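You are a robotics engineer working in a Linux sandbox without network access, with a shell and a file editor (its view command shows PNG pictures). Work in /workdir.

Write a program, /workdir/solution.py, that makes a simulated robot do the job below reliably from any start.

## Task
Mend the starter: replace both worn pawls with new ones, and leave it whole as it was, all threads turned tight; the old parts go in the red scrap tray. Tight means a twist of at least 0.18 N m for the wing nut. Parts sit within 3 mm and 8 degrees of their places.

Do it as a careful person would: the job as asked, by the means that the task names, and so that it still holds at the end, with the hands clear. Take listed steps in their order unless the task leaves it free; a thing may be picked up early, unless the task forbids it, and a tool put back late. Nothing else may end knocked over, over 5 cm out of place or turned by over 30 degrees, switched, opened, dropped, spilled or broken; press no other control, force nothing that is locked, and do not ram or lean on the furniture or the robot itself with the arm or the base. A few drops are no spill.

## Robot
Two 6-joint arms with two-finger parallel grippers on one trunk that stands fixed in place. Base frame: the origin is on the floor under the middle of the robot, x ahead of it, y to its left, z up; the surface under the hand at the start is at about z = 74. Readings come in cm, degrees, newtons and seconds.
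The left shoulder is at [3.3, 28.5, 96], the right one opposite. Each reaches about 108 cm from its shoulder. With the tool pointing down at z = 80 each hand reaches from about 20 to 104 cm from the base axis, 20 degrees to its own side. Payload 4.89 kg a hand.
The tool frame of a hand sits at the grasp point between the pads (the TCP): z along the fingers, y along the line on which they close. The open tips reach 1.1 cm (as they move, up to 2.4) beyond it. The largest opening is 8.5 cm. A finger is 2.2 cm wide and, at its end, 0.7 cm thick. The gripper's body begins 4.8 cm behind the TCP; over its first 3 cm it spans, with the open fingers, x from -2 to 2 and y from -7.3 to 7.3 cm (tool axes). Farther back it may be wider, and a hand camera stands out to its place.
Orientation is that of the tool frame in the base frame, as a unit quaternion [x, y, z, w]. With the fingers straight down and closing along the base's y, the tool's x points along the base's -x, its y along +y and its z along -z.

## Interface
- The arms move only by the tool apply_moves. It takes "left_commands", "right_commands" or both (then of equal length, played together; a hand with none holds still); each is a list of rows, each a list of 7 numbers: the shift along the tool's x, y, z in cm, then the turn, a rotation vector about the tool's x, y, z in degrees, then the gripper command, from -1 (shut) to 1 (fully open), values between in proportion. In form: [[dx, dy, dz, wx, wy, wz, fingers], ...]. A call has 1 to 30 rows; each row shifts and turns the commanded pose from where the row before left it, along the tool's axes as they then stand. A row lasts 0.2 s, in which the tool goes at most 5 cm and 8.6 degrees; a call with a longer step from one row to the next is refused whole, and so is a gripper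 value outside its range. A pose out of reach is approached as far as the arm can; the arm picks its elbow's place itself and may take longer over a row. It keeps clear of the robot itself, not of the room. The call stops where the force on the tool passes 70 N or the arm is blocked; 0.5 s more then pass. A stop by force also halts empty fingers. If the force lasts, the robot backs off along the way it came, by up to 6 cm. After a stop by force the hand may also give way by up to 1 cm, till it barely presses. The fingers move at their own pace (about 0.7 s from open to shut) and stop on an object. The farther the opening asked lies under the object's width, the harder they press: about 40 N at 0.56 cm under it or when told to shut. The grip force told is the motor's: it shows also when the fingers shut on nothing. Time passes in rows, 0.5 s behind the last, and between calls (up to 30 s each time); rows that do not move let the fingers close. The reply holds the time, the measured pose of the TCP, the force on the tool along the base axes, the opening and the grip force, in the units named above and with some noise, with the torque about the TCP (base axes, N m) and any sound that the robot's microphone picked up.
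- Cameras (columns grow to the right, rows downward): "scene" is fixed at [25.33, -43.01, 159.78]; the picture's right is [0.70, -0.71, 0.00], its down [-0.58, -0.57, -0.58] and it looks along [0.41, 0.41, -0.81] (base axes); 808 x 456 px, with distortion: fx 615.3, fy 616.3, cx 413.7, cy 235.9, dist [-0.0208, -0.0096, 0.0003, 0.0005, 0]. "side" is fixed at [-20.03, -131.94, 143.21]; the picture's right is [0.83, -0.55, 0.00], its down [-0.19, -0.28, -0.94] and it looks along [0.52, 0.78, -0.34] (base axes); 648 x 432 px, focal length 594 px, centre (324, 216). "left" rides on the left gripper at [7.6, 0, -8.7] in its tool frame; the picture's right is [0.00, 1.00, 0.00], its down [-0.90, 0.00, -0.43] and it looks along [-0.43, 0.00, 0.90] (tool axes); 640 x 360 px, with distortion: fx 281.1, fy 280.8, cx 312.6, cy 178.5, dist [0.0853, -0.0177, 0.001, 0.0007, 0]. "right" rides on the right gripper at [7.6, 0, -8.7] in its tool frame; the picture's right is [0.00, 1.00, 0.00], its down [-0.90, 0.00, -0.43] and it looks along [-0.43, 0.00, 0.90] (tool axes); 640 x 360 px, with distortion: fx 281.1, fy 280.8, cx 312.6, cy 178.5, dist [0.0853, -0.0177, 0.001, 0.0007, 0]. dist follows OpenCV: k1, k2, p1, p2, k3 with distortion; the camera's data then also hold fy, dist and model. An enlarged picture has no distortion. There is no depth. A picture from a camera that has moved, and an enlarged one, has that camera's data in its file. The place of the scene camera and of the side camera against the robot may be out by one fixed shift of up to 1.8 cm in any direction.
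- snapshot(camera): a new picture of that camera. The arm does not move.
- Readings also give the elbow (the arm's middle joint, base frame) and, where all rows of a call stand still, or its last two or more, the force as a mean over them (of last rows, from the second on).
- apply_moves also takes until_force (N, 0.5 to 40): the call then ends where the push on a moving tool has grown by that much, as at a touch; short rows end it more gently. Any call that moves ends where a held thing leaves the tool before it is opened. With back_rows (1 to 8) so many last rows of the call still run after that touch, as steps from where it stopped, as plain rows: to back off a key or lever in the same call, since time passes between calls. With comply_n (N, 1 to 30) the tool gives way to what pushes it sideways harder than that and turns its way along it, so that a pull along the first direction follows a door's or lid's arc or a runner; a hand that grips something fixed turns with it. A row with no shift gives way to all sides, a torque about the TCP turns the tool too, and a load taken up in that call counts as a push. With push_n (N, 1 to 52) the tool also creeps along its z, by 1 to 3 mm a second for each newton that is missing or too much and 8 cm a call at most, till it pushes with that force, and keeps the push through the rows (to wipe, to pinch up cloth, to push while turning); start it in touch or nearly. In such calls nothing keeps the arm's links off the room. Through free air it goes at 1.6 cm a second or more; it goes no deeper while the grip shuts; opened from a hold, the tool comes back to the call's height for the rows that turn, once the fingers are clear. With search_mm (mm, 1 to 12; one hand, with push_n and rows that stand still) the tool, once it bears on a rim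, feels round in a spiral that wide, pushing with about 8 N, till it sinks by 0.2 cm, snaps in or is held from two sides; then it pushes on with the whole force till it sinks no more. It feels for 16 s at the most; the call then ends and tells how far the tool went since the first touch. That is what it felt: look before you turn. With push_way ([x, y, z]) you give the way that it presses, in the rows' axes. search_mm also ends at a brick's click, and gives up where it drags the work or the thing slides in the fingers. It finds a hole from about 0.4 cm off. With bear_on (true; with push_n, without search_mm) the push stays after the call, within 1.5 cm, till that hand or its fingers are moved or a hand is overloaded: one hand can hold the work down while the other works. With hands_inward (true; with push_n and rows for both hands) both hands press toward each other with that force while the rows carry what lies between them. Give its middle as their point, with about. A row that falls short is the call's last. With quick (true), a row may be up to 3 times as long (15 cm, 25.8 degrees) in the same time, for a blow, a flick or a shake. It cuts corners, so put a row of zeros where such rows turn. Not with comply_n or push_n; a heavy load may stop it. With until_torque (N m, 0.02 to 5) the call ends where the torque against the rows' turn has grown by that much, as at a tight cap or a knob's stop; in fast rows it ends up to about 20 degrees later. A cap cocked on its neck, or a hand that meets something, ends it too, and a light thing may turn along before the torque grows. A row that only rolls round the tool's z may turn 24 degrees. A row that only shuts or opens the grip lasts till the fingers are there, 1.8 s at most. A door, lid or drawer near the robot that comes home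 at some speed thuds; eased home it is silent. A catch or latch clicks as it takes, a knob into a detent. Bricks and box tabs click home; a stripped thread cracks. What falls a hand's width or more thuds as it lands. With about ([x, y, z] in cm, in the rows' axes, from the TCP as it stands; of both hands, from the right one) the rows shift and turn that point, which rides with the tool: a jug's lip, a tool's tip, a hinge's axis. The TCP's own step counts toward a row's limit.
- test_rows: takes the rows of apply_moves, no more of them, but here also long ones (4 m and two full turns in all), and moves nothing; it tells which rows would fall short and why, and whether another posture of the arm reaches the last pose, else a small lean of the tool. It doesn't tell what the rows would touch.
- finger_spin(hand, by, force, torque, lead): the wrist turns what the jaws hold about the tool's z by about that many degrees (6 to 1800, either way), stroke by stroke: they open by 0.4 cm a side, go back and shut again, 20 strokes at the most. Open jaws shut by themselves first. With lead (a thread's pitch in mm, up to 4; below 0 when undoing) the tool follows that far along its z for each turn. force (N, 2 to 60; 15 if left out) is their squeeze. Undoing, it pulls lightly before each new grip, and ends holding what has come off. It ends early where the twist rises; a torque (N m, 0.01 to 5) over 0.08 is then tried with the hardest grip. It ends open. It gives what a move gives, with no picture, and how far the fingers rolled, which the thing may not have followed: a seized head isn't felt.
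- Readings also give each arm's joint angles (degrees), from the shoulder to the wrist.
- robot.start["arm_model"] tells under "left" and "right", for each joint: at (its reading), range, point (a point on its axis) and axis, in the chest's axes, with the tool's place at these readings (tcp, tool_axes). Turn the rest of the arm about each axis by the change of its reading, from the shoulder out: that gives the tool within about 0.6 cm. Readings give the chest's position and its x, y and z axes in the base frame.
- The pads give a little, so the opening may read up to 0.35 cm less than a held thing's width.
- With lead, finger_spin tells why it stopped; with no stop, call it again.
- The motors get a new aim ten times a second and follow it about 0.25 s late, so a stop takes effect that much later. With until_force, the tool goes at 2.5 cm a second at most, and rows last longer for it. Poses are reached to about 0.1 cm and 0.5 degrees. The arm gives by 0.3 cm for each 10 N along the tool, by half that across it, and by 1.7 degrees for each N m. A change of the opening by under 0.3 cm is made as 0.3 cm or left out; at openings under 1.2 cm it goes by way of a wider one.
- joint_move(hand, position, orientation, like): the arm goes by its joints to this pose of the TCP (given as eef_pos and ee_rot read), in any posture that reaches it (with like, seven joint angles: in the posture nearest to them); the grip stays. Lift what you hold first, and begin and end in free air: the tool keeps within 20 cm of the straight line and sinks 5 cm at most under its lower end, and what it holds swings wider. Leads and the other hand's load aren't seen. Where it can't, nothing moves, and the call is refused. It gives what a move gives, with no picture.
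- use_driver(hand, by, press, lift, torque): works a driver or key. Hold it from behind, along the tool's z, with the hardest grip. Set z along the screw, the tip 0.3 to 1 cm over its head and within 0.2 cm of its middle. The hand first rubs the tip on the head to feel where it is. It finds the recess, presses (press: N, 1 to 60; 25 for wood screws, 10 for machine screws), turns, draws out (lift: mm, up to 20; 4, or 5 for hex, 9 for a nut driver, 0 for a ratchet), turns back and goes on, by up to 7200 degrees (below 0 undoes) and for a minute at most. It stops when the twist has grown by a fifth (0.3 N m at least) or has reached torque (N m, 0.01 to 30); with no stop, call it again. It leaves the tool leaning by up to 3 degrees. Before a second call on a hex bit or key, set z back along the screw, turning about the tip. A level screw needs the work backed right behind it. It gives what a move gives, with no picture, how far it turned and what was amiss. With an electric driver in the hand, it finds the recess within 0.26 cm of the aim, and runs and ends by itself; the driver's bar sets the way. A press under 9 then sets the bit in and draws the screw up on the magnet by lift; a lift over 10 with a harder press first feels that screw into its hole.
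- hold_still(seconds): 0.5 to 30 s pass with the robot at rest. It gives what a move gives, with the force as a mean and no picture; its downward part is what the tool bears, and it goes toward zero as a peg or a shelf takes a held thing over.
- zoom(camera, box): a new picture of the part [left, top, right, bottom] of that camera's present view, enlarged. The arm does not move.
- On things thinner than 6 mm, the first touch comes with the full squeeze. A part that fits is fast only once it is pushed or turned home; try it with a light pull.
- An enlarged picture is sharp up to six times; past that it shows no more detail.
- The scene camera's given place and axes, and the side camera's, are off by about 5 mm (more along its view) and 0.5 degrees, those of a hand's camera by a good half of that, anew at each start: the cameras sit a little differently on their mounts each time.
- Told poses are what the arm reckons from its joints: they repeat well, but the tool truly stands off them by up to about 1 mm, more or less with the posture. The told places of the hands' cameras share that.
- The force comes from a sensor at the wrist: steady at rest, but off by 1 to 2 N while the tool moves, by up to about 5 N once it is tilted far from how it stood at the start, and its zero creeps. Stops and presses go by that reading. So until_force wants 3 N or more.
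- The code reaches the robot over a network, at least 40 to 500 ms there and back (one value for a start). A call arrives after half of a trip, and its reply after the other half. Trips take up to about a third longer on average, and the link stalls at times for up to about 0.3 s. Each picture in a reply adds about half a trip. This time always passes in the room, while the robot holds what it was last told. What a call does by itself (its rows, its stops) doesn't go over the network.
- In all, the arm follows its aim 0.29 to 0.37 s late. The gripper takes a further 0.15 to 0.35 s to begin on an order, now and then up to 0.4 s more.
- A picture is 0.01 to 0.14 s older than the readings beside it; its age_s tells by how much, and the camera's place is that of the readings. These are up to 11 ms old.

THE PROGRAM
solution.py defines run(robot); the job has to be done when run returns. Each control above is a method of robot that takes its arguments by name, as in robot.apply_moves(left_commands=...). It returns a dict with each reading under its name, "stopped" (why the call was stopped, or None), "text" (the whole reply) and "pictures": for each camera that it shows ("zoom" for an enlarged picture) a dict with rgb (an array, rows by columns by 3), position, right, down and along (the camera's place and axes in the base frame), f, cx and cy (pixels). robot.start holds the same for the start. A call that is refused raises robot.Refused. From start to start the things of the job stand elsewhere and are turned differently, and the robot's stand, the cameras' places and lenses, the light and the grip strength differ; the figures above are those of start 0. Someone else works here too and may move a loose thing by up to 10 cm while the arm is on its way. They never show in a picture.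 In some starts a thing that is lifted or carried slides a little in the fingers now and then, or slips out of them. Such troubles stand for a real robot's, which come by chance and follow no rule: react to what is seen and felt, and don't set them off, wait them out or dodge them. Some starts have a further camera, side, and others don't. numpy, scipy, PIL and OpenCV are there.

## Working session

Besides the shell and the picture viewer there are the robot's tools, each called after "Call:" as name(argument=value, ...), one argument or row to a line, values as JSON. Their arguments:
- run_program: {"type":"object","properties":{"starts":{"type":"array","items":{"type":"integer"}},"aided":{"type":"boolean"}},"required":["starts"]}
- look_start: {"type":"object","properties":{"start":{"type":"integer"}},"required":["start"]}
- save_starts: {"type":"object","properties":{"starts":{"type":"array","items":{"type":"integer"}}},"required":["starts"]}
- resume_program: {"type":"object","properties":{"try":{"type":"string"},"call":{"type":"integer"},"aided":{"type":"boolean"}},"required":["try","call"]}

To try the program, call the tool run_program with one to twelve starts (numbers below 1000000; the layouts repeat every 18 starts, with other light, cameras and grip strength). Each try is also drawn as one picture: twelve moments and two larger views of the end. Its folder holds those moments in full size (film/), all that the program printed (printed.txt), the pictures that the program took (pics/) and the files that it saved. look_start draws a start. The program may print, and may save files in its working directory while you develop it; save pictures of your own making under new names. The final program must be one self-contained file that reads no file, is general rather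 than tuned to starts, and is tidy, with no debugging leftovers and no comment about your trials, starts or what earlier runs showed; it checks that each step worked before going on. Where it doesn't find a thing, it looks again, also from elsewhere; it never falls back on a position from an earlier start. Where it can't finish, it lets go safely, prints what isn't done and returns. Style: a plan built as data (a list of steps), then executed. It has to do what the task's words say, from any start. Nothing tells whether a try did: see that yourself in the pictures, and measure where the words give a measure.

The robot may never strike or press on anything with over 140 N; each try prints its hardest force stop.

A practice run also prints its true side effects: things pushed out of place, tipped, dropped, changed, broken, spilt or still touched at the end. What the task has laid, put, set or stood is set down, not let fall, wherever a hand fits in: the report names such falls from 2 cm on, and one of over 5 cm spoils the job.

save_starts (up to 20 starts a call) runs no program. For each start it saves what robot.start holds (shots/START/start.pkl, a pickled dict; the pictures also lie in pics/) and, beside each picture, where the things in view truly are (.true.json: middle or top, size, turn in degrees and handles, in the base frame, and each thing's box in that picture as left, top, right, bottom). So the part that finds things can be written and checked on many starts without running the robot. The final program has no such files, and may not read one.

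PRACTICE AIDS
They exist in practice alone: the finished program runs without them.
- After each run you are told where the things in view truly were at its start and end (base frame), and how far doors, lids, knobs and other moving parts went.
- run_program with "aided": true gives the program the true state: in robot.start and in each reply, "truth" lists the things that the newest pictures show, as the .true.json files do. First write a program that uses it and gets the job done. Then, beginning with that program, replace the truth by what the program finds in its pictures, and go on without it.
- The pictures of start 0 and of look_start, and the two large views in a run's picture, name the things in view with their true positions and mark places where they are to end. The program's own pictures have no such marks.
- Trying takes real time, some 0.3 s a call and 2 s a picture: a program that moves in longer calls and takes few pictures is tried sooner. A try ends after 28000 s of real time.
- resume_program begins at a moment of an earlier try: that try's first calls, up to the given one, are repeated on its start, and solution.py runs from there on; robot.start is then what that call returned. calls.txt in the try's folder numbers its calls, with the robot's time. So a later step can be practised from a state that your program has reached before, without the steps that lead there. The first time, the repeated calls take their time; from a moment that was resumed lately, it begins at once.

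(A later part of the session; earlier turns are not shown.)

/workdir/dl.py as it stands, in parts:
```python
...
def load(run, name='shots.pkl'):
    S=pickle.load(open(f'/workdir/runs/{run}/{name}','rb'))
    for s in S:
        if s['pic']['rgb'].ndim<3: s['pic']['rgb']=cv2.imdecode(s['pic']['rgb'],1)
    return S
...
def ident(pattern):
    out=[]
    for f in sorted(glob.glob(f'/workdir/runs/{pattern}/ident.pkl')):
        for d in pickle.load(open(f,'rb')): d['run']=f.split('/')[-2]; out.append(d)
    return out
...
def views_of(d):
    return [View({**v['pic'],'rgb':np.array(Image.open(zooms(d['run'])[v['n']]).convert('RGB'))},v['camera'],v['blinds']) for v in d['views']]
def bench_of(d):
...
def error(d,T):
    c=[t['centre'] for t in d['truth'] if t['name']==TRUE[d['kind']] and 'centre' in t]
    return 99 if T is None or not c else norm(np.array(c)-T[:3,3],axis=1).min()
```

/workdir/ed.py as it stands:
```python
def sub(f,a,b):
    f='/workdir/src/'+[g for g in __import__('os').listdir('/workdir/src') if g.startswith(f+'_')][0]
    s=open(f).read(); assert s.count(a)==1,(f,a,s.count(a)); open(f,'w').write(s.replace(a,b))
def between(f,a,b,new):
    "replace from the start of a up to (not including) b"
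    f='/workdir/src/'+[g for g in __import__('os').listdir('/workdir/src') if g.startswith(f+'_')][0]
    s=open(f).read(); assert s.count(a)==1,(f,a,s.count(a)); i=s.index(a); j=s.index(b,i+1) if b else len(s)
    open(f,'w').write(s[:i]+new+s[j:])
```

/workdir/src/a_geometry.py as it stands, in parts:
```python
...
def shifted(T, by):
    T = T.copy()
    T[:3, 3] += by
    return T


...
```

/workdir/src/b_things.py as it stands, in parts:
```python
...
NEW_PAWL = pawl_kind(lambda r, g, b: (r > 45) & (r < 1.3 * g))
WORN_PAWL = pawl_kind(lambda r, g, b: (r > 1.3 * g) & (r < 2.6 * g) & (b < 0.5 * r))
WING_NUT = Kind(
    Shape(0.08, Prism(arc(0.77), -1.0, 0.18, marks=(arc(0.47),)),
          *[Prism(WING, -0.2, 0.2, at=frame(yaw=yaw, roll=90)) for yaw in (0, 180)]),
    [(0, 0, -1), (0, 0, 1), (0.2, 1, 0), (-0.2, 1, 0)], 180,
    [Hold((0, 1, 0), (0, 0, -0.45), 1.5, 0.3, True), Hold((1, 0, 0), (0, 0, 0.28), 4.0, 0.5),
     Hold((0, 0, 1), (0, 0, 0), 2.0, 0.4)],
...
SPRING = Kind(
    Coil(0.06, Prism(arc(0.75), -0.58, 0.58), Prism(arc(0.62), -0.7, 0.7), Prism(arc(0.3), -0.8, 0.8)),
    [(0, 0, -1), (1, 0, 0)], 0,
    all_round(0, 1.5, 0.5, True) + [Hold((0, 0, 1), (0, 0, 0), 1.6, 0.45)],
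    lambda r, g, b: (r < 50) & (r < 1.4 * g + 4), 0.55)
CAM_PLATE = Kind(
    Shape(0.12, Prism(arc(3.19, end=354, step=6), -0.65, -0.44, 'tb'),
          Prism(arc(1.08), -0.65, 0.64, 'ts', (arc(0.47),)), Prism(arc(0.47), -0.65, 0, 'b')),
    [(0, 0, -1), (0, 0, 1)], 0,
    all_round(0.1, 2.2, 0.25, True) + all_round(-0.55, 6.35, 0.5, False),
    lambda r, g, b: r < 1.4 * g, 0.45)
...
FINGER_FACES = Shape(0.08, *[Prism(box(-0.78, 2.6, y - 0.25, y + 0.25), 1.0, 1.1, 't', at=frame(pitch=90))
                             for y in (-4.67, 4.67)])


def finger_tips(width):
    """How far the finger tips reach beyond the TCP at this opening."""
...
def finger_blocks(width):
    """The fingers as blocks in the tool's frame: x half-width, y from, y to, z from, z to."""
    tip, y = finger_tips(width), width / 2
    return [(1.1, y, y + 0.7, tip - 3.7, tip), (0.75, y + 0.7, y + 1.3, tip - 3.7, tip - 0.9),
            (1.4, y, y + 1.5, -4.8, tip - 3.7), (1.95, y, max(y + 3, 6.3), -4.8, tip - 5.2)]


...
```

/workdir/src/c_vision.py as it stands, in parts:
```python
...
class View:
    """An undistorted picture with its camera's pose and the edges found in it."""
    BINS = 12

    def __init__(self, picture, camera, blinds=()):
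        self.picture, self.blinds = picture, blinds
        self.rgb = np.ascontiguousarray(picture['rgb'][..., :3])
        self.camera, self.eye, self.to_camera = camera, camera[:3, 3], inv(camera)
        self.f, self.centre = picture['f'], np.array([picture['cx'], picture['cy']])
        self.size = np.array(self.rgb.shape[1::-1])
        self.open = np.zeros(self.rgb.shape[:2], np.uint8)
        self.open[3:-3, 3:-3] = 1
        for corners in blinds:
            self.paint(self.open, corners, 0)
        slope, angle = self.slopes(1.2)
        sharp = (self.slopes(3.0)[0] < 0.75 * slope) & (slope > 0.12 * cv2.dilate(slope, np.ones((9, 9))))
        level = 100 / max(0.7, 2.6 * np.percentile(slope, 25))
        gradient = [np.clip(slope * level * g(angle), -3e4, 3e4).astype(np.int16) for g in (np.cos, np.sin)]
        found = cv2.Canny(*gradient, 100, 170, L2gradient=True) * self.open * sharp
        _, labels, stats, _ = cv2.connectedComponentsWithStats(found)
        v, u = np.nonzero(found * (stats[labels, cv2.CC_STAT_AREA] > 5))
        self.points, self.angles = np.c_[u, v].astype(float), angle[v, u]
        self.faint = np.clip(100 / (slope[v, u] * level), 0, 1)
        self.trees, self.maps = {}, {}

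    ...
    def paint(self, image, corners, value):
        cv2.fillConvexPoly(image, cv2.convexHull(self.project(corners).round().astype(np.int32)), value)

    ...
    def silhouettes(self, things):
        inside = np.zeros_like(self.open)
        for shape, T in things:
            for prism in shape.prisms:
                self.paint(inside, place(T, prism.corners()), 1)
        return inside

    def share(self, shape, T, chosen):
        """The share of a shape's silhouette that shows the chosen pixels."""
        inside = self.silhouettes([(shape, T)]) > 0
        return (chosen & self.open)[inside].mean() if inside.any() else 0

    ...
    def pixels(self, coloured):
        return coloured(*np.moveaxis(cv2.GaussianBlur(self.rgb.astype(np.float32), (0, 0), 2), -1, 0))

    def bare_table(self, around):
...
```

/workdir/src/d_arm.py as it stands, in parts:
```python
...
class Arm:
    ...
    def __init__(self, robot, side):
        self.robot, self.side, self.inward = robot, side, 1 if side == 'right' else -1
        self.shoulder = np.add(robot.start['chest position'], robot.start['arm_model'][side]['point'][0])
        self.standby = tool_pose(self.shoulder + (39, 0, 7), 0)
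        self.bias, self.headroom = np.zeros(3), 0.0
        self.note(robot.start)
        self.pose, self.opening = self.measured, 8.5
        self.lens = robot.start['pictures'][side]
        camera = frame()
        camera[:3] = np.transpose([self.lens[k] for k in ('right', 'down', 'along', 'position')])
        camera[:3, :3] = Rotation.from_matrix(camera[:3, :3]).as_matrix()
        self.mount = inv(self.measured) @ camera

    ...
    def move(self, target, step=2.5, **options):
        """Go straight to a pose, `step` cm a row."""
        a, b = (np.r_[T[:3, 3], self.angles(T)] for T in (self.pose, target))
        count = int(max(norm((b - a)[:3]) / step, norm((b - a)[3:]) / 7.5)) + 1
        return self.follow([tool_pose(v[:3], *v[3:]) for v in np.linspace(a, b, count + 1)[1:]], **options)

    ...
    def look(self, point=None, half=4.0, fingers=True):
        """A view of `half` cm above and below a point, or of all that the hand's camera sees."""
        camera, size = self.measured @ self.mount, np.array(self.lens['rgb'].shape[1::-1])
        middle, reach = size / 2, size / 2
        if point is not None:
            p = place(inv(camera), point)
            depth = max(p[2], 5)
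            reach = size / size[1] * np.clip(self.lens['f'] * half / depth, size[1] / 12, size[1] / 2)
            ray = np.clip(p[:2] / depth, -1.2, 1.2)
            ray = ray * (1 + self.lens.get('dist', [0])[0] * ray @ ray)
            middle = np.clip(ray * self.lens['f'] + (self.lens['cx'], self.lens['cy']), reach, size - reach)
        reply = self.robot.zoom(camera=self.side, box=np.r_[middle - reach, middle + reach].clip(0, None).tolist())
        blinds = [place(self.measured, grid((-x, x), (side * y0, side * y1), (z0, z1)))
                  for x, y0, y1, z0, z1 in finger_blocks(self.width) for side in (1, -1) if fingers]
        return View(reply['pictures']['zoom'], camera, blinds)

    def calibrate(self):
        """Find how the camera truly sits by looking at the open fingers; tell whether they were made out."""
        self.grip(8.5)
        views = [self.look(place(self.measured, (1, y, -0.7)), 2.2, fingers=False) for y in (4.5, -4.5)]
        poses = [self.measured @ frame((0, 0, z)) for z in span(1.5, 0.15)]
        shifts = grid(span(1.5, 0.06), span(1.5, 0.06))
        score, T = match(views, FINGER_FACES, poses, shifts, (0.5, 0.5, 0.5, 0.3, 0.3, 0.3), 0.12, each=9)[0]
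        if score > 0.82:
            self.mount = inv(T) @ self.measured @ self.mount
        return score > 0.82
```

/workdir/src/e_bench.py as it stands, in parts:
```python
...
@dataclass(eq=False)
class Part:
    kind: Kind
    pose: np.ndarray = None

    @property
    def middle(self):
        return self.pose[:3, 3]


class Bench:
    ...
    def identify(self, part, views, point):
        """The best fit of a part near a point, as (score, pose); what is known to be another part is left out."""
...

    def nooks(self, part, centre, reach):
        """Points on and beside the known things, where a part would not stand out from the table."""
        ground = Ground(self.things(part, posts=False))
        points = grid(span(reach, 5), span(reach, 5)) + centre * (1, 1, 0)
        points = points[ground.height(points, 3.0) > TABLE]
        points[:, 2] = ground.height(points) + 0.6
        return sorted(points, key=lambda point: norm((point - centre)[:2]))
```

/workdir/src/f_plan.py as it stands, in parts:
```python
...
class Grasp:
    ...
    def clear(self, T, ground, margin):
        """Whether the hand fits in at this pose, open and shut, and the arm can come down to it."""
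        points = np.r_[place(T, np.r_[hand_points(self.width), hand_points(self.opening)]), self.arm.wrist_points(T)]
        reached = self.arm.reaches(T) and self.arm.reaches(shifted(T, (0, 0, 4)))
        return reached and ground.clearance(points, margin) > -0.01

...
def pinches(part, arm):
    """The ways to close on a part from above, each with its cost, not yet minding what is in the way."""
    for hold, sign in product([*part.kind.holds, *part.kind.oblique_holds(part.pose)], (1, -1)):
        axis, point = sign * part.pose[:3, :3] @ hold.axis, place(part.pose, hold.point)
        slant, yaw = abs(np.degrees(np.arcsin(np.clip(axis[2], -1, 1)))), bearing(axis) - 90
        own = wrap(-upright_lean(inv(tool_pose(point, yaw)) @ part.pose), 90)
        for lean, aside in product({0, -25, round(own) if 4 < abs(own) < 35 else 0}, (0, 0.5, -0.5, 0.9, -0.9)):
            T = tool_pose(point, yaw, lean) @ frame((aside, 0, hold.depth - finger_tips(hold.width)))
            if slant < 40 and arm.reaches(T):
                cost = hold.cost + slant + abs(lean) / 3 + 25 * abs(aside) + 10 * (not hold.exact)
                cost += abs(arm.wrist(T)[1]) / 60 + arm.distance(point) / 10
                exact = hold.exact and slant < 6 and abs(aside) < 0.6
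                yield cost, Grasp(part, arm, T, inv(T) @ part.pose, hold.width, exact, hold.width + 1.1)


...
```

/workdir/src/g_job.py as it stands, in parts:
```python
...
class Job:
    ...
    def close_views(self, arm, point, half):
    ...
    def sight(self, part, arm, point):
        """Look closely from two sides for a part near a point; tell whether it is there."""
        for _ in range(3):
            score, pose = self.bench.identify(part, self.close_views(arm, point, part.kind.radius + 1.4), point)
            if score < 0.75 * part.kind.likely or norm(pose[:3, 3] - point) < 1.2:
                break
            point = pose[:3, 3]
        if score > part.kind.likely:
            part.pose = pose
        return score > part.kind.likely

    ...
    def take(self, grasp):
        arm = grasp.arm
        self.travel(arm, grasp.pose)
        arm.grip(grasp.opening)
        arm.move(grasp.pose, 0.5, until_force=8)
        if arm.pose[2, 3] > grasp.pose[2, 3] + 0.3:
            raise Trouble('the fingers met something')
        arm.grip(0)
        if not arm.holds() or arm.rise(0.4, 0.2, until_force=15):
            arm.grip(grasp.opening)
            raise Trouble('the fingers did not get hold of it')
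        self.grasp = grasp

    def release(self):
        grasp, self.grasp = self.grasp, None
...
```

View /workdir/pics/m.png

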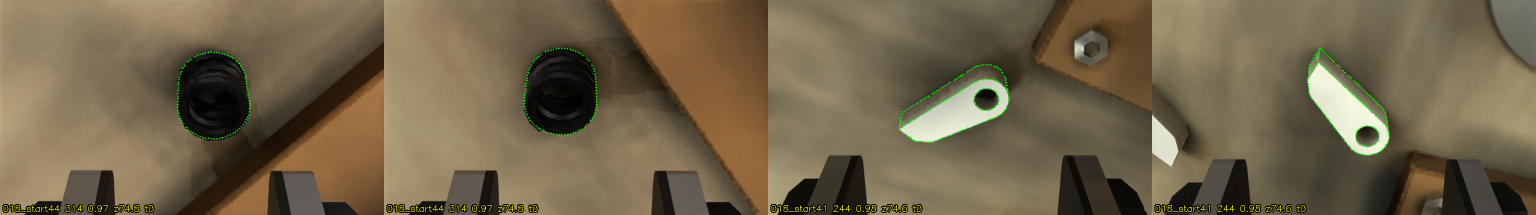

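```bash
cd /workdir && export OMP_NUM_THREADS=1 && python - <<'E'
from ed import *
sub('b',"(0.75, y + 0.7, y + 1.3, tip - 3.7, tip - 0.9)","(0.75, y + 0.7, y + 1.3, tip - 3.7, tip - 0.35)")
sub('e','''class Part:
    kind: Kind
    pose: np.ndarray = None
''','''class Part:
    """A loose thing; `missed` are the tool's poses at which the fingers failed to take it."""
    kind: Kind
    pose: np.ndarray = None
    missed: list = field(default_factory=list)
''')
sub('f','''                exact = hold.exact and slant < 6''','''                cost += 150 * sum(norm((T - M)[:3, 3]) < 1.2 and abs(T[:3, 1] @ M[:3, 1]) > 0.85 for M in part.missed)
                exact = hold.exact and slant < 6''')
sub('g','''        arm.move(grasp.pose, 0.5, until_force=8)
''','''        grasp.part.missed.append(grasp.pose)
        arm.move(grasp.pose, 0.5, until_force=8)
''')
sub('g','''did not get hold of it')
        self.grasp = grasp
''','''did not get hold of it')
        grasp.part.missed.clear()
        self.grasp = grasp
''')
# colour balance
sub('c','''    """An undistorted picture with its camera's pose and the edges found in it."""''','''    """An undistorted picture with its camera's pose and the edges found in it; `blinds` hide parts of it."""''')
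sub('c','''    def __init__(self, picture, camera, blinds=()):
        self.picture, self.blinds = picture, blinds
''','''    def __init__(self, picture, camera, blinds=(), balance=1.0):
        self.picture, self.blinds, self.balance = picture, blinds, balance
''')
sub('c','''        return coloured(*np.moveaxis(cv2.GaussianBlur(self.rgb.astype(np.float32), (0, 0), 2), -1, 0))
''','''        soft = cv2.GaussianBlur(self.rgb.astype(np.float32), (0, 0), 2)
        return coloured(*np.moveaxis(soft * self.balance, -1, 0))
''')
sub('d',"self.bias, self.headroom = np.zeros(3), 0.0","self.bias, self.headroom, self.balance = np.zeros(3), 0.0, 1.0")
sub('d',"return View(reply['pictures']['zoom'], camera, blinds)","return View(reply['pictures']['zoom'], camera, blinds, self.balance)")
sub('d','''"""Find how the camera truly sits by looking at the open fingers; tell whether they were made out."""''','''"""Find how the camera truly sits and sees colours from the open fingers; tell whether they were made out."""''')
sub('d','''            self.mount = inv(T) @ self.measured @ self.mount
''','''            self.mount = inv(T) @ self.measured @ self.mount
            grey = np.median(np.concatenate([view.rgb[view.silhouettes([(FINGER_FACES, T)]) > 0] for view in views]), 0)
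            table = np.median(self.lens['rgb'][:len(self.lens['rgb']) // 2, :, 1])
            self.balance = FINGER_HUE / (grey + 1) * (grey[1] + 1) * TABLE_GREEN / (table + 1)
''')
sub('b','''                             for y in (-4.67, 4.67)])
''','''                             for y in (-4.67, 4.67)])
# Colours are judged after a picture is scaled so that those faces and the table look like this.
FINGER_HUE, TABLE_GREEN = np.array([1.05, 1.0, 0.9]), 104
''')
sub('e','''    def nooks(self''','''    def recognise(self, part, views, point):
        """The best fit in two views. From afar they may disagree a little, so each is also tried alone."""
        score, T = self.identify(part, views, point)
        if score < part.kind.likely + 0.1:
            (a, A), (b, B) = (self.identify(part, [view], point) for view in views)
            if min(a, b) - 0.15 > score and norm((A - B)[:3, 3]) < 0.6:
                return min(a, b) - 0.15, shifted(A, (B - A)[:3, 3] / 2)
        return score, T

    def nooks(self''')
sub('g',"self.bench.identify(part, self.close_views(","self.bench.recognise(part, self.close_views(")
s=open('dl.py').read()
s=s.replace('''v['camera'],v['blinds']) for v in d['views']]''','''v['camera'],v['blinds'],balance_of(d['run'],v['n'])) for v in d['views']]
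@lru_cache
def _bal(run):
    st,calls=pickle.load(open(f'/workdir/runs/{run}/calls.pkl','rb')); calls=[c for c in calls if not isinstance(c[2],str)]
    F=pickle.load(open('/workdir/faces.pkl','rb')); B={}
    for s in ('left','right'):
        rgb=st['pictures'][s]['rgb']; table=np.median(rgb[:180,:,1]); grey=F.get((run,s),(FINGER_HUE*60,))[0]
        B[s]=FINGER_HUE/(grey+1)*(grey[1]+1)*TABLE_GREEN/(table+1)
    return {k+1:B[c[1]['camera']] for k,c in enumerate(calls) if c[0]=='zoom'}
def balance_of(run,n): return _bal(run)[n]''')
open('dl.py','w').write(s)
E
cat > t25.py <<'E'
from dl import *
D=ident('01[4578]_*'); Q={}; rng=np.random.default_rng(0)
print('table green',np.percentile([np.median(pickle.load(open(f,'rb'))['pictures'][c]['rgb'][:180,:,1]) for f in glob.glob('shots/*/start.pkl') for c in ('left','right')],[0,5,50,95,100]))
kinds=dict(NEW_PAWL=NEW_PAWL,WORN_PAWL=WORN_PAWL,WING_NUT=WING_NUT,SPRING=SPRING,CAM_PLATE=CAM_PLATE)
class V0(View):
    def __init__(s,picture,camera,blinds=(),balance=1.0):
        s.rgb=picture['rgb']; s.camera,s.eye,s.to_camera,s.balance=camera,camera[:3,3],inv(camera),balance
        s.f,s.centre=picture['f'],np.array([picture['cx'],picture['cy']]); s.open=np.ones(s.rgb.shape[:2],np.uint8)
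        for c in blinds: s.paint(s.open,c,0)
import dl; dl.View=V0
for d in D:
    s,T=d['result']
    if T is None or error(d,T)>0.3 or s<0.6: continue
    v=views_of(d)[-1]; k=kinds[d['kind']]; tag=f"{d['run'][1:3]}/{d['run'][9:]}:{d['n']}"
    for name,other in kinds.items():
        if other is k or ('PAWL' in name and 'PAWL' in d['kind']):
            a=v.share(k.shape,T,v.pixels(other.coloured)); b0,v.balance=v.balance,1.0; b=v.share(k.shape,T,v.pixels(other.coloured)); v.balance=b0
            Q.setdefault((d['kind'],name),[]).append((round(float(a),2),round(float(b),2),tag))
for (k,n),v in sorted(Q.items()):
    v.sort(reverse=k!=n); raw=sorted((x[1] for x in v),reverse=k!=n)
    print(k,'as',n,len(v),'balanced',[(a,t) for a,_,t in v[:4]],'| raw',raw[:4])
E
python t25.py; timeout 200 python mc.py 1 120 | tail -8
```

```text
table green [ 77.    89.   108.   146.25 175.  ]
CAM_PLATE as CAM_PLATE 171 balanced [(0.99, '14/12:164'), (0.99, '14/16:169'), (0.99, '14/17:189'), (0.99, '14/5:162')] | raw [0.99, 0.99, 0.99, 0.99]
NEW_PAWL as NEW_PAWL 355 balanced [(0.69, '15/28:232'), (0.73, '18/46:255'), (0.74, '14/15:254'), (0.83, '15/28:18')] | raw [0.72, 0.73, 0.74, 0.74]
NEW_PAWL as WORN_PAWL 355 balanced [(0.01, '15/19:17'), (0.0, '18/47:17'), (0.0, '15/28:232'), (0.0, '18/52:17')] | raw [0.02, 0.02, 0.01, 0.01]
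SPRING as SPRING 201 balanced [(0.65, '18/47:128'), (0.65, '17/41:313'), (0.65, '18/41:142'), (0.65, '18/44:132')] | raw [0.61, 0.62, 0.63, 0.63]
WING_NUT as WING_NUT 223 balanced [(0.64, '15/33:49'), (0.64, '17/39:45'), (0.65, '18/46:46'), (0.65, '17/32:45')] | raw [0.61, 0.64, 0.64, 0.66]
WORN_PAWL as NEW_PAWL 184 balanced [(0.27, '18/46:197'), (0.11, '18/48:172'), (0.1, '18/51:204'), (0.08, '14/17:197')] | raw [0.27, 0.11, 0.11, 0.08]
WORN_PAWL as WORN_PAWL 184 balanced [(0.49, '14/7:198'), (0.6, '18/46:197'), (0.64, '15/25:224'), (0.72, '18/48:172')] | raw [0.49, 0.61, 0.64, 0.72]
{(new, 74.0): 121/123, (new, 75.1): 65/67, (new, 78.2): 36/36, (nut, 74.0): 53/53, (nut, 75.1): 30/31, (nut, 78.2): 15/15, (spr, 74.0): 54/56, (spr, 75.1): 35/38, (spr, 78.2): 13/13, (wor, 74.0): 55/60, (wor, 75.1): 31/31, (wor, 78.2): 26/26} tmax 1.8
```

```bash
cd /workdir; ls; wc -l src/*
```

```text
aided.py
build.sh
bundle.py
cal011.pkl
dl.py
ds.py
dv.py
e1.py
e2.py
e3.py
e4.py
e5.py
e6.py
ed.py
faces.pkl
lay.py
lg.py
lib0.py
mc.py
mkviews.py
mont.py
mounts011.pkl
o0.pkl
o0.txt
o1.pkl
o1.txt
pics
rp.py
runs
sc.py
shots
solution.py
src
st.py
start0
summ.py
t1.py
t10.py
t11.py
t12.py
t13.py
t14.py
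t15.py
t16.py
t16b.py
t17.py
t18.py
t19.py
t2.py
t20.py
t21.py
t22.py
t23.py
t24.py
t25.py
t3.py
t4.py
t5.py
t6.py
t7.py
t8.py
t9.py
  172 src/a_geometry.py
  155 src/b_things.py
  218 src/c_vision.py
  194 src/d_arm.py
  219 src/e_bench.py
  191 src/f_plan.py
  394 src/g_job.py
   54 src/h_run.py
   76 src/z_dev.py
   22 src/z_inject.py
 1695 total
```

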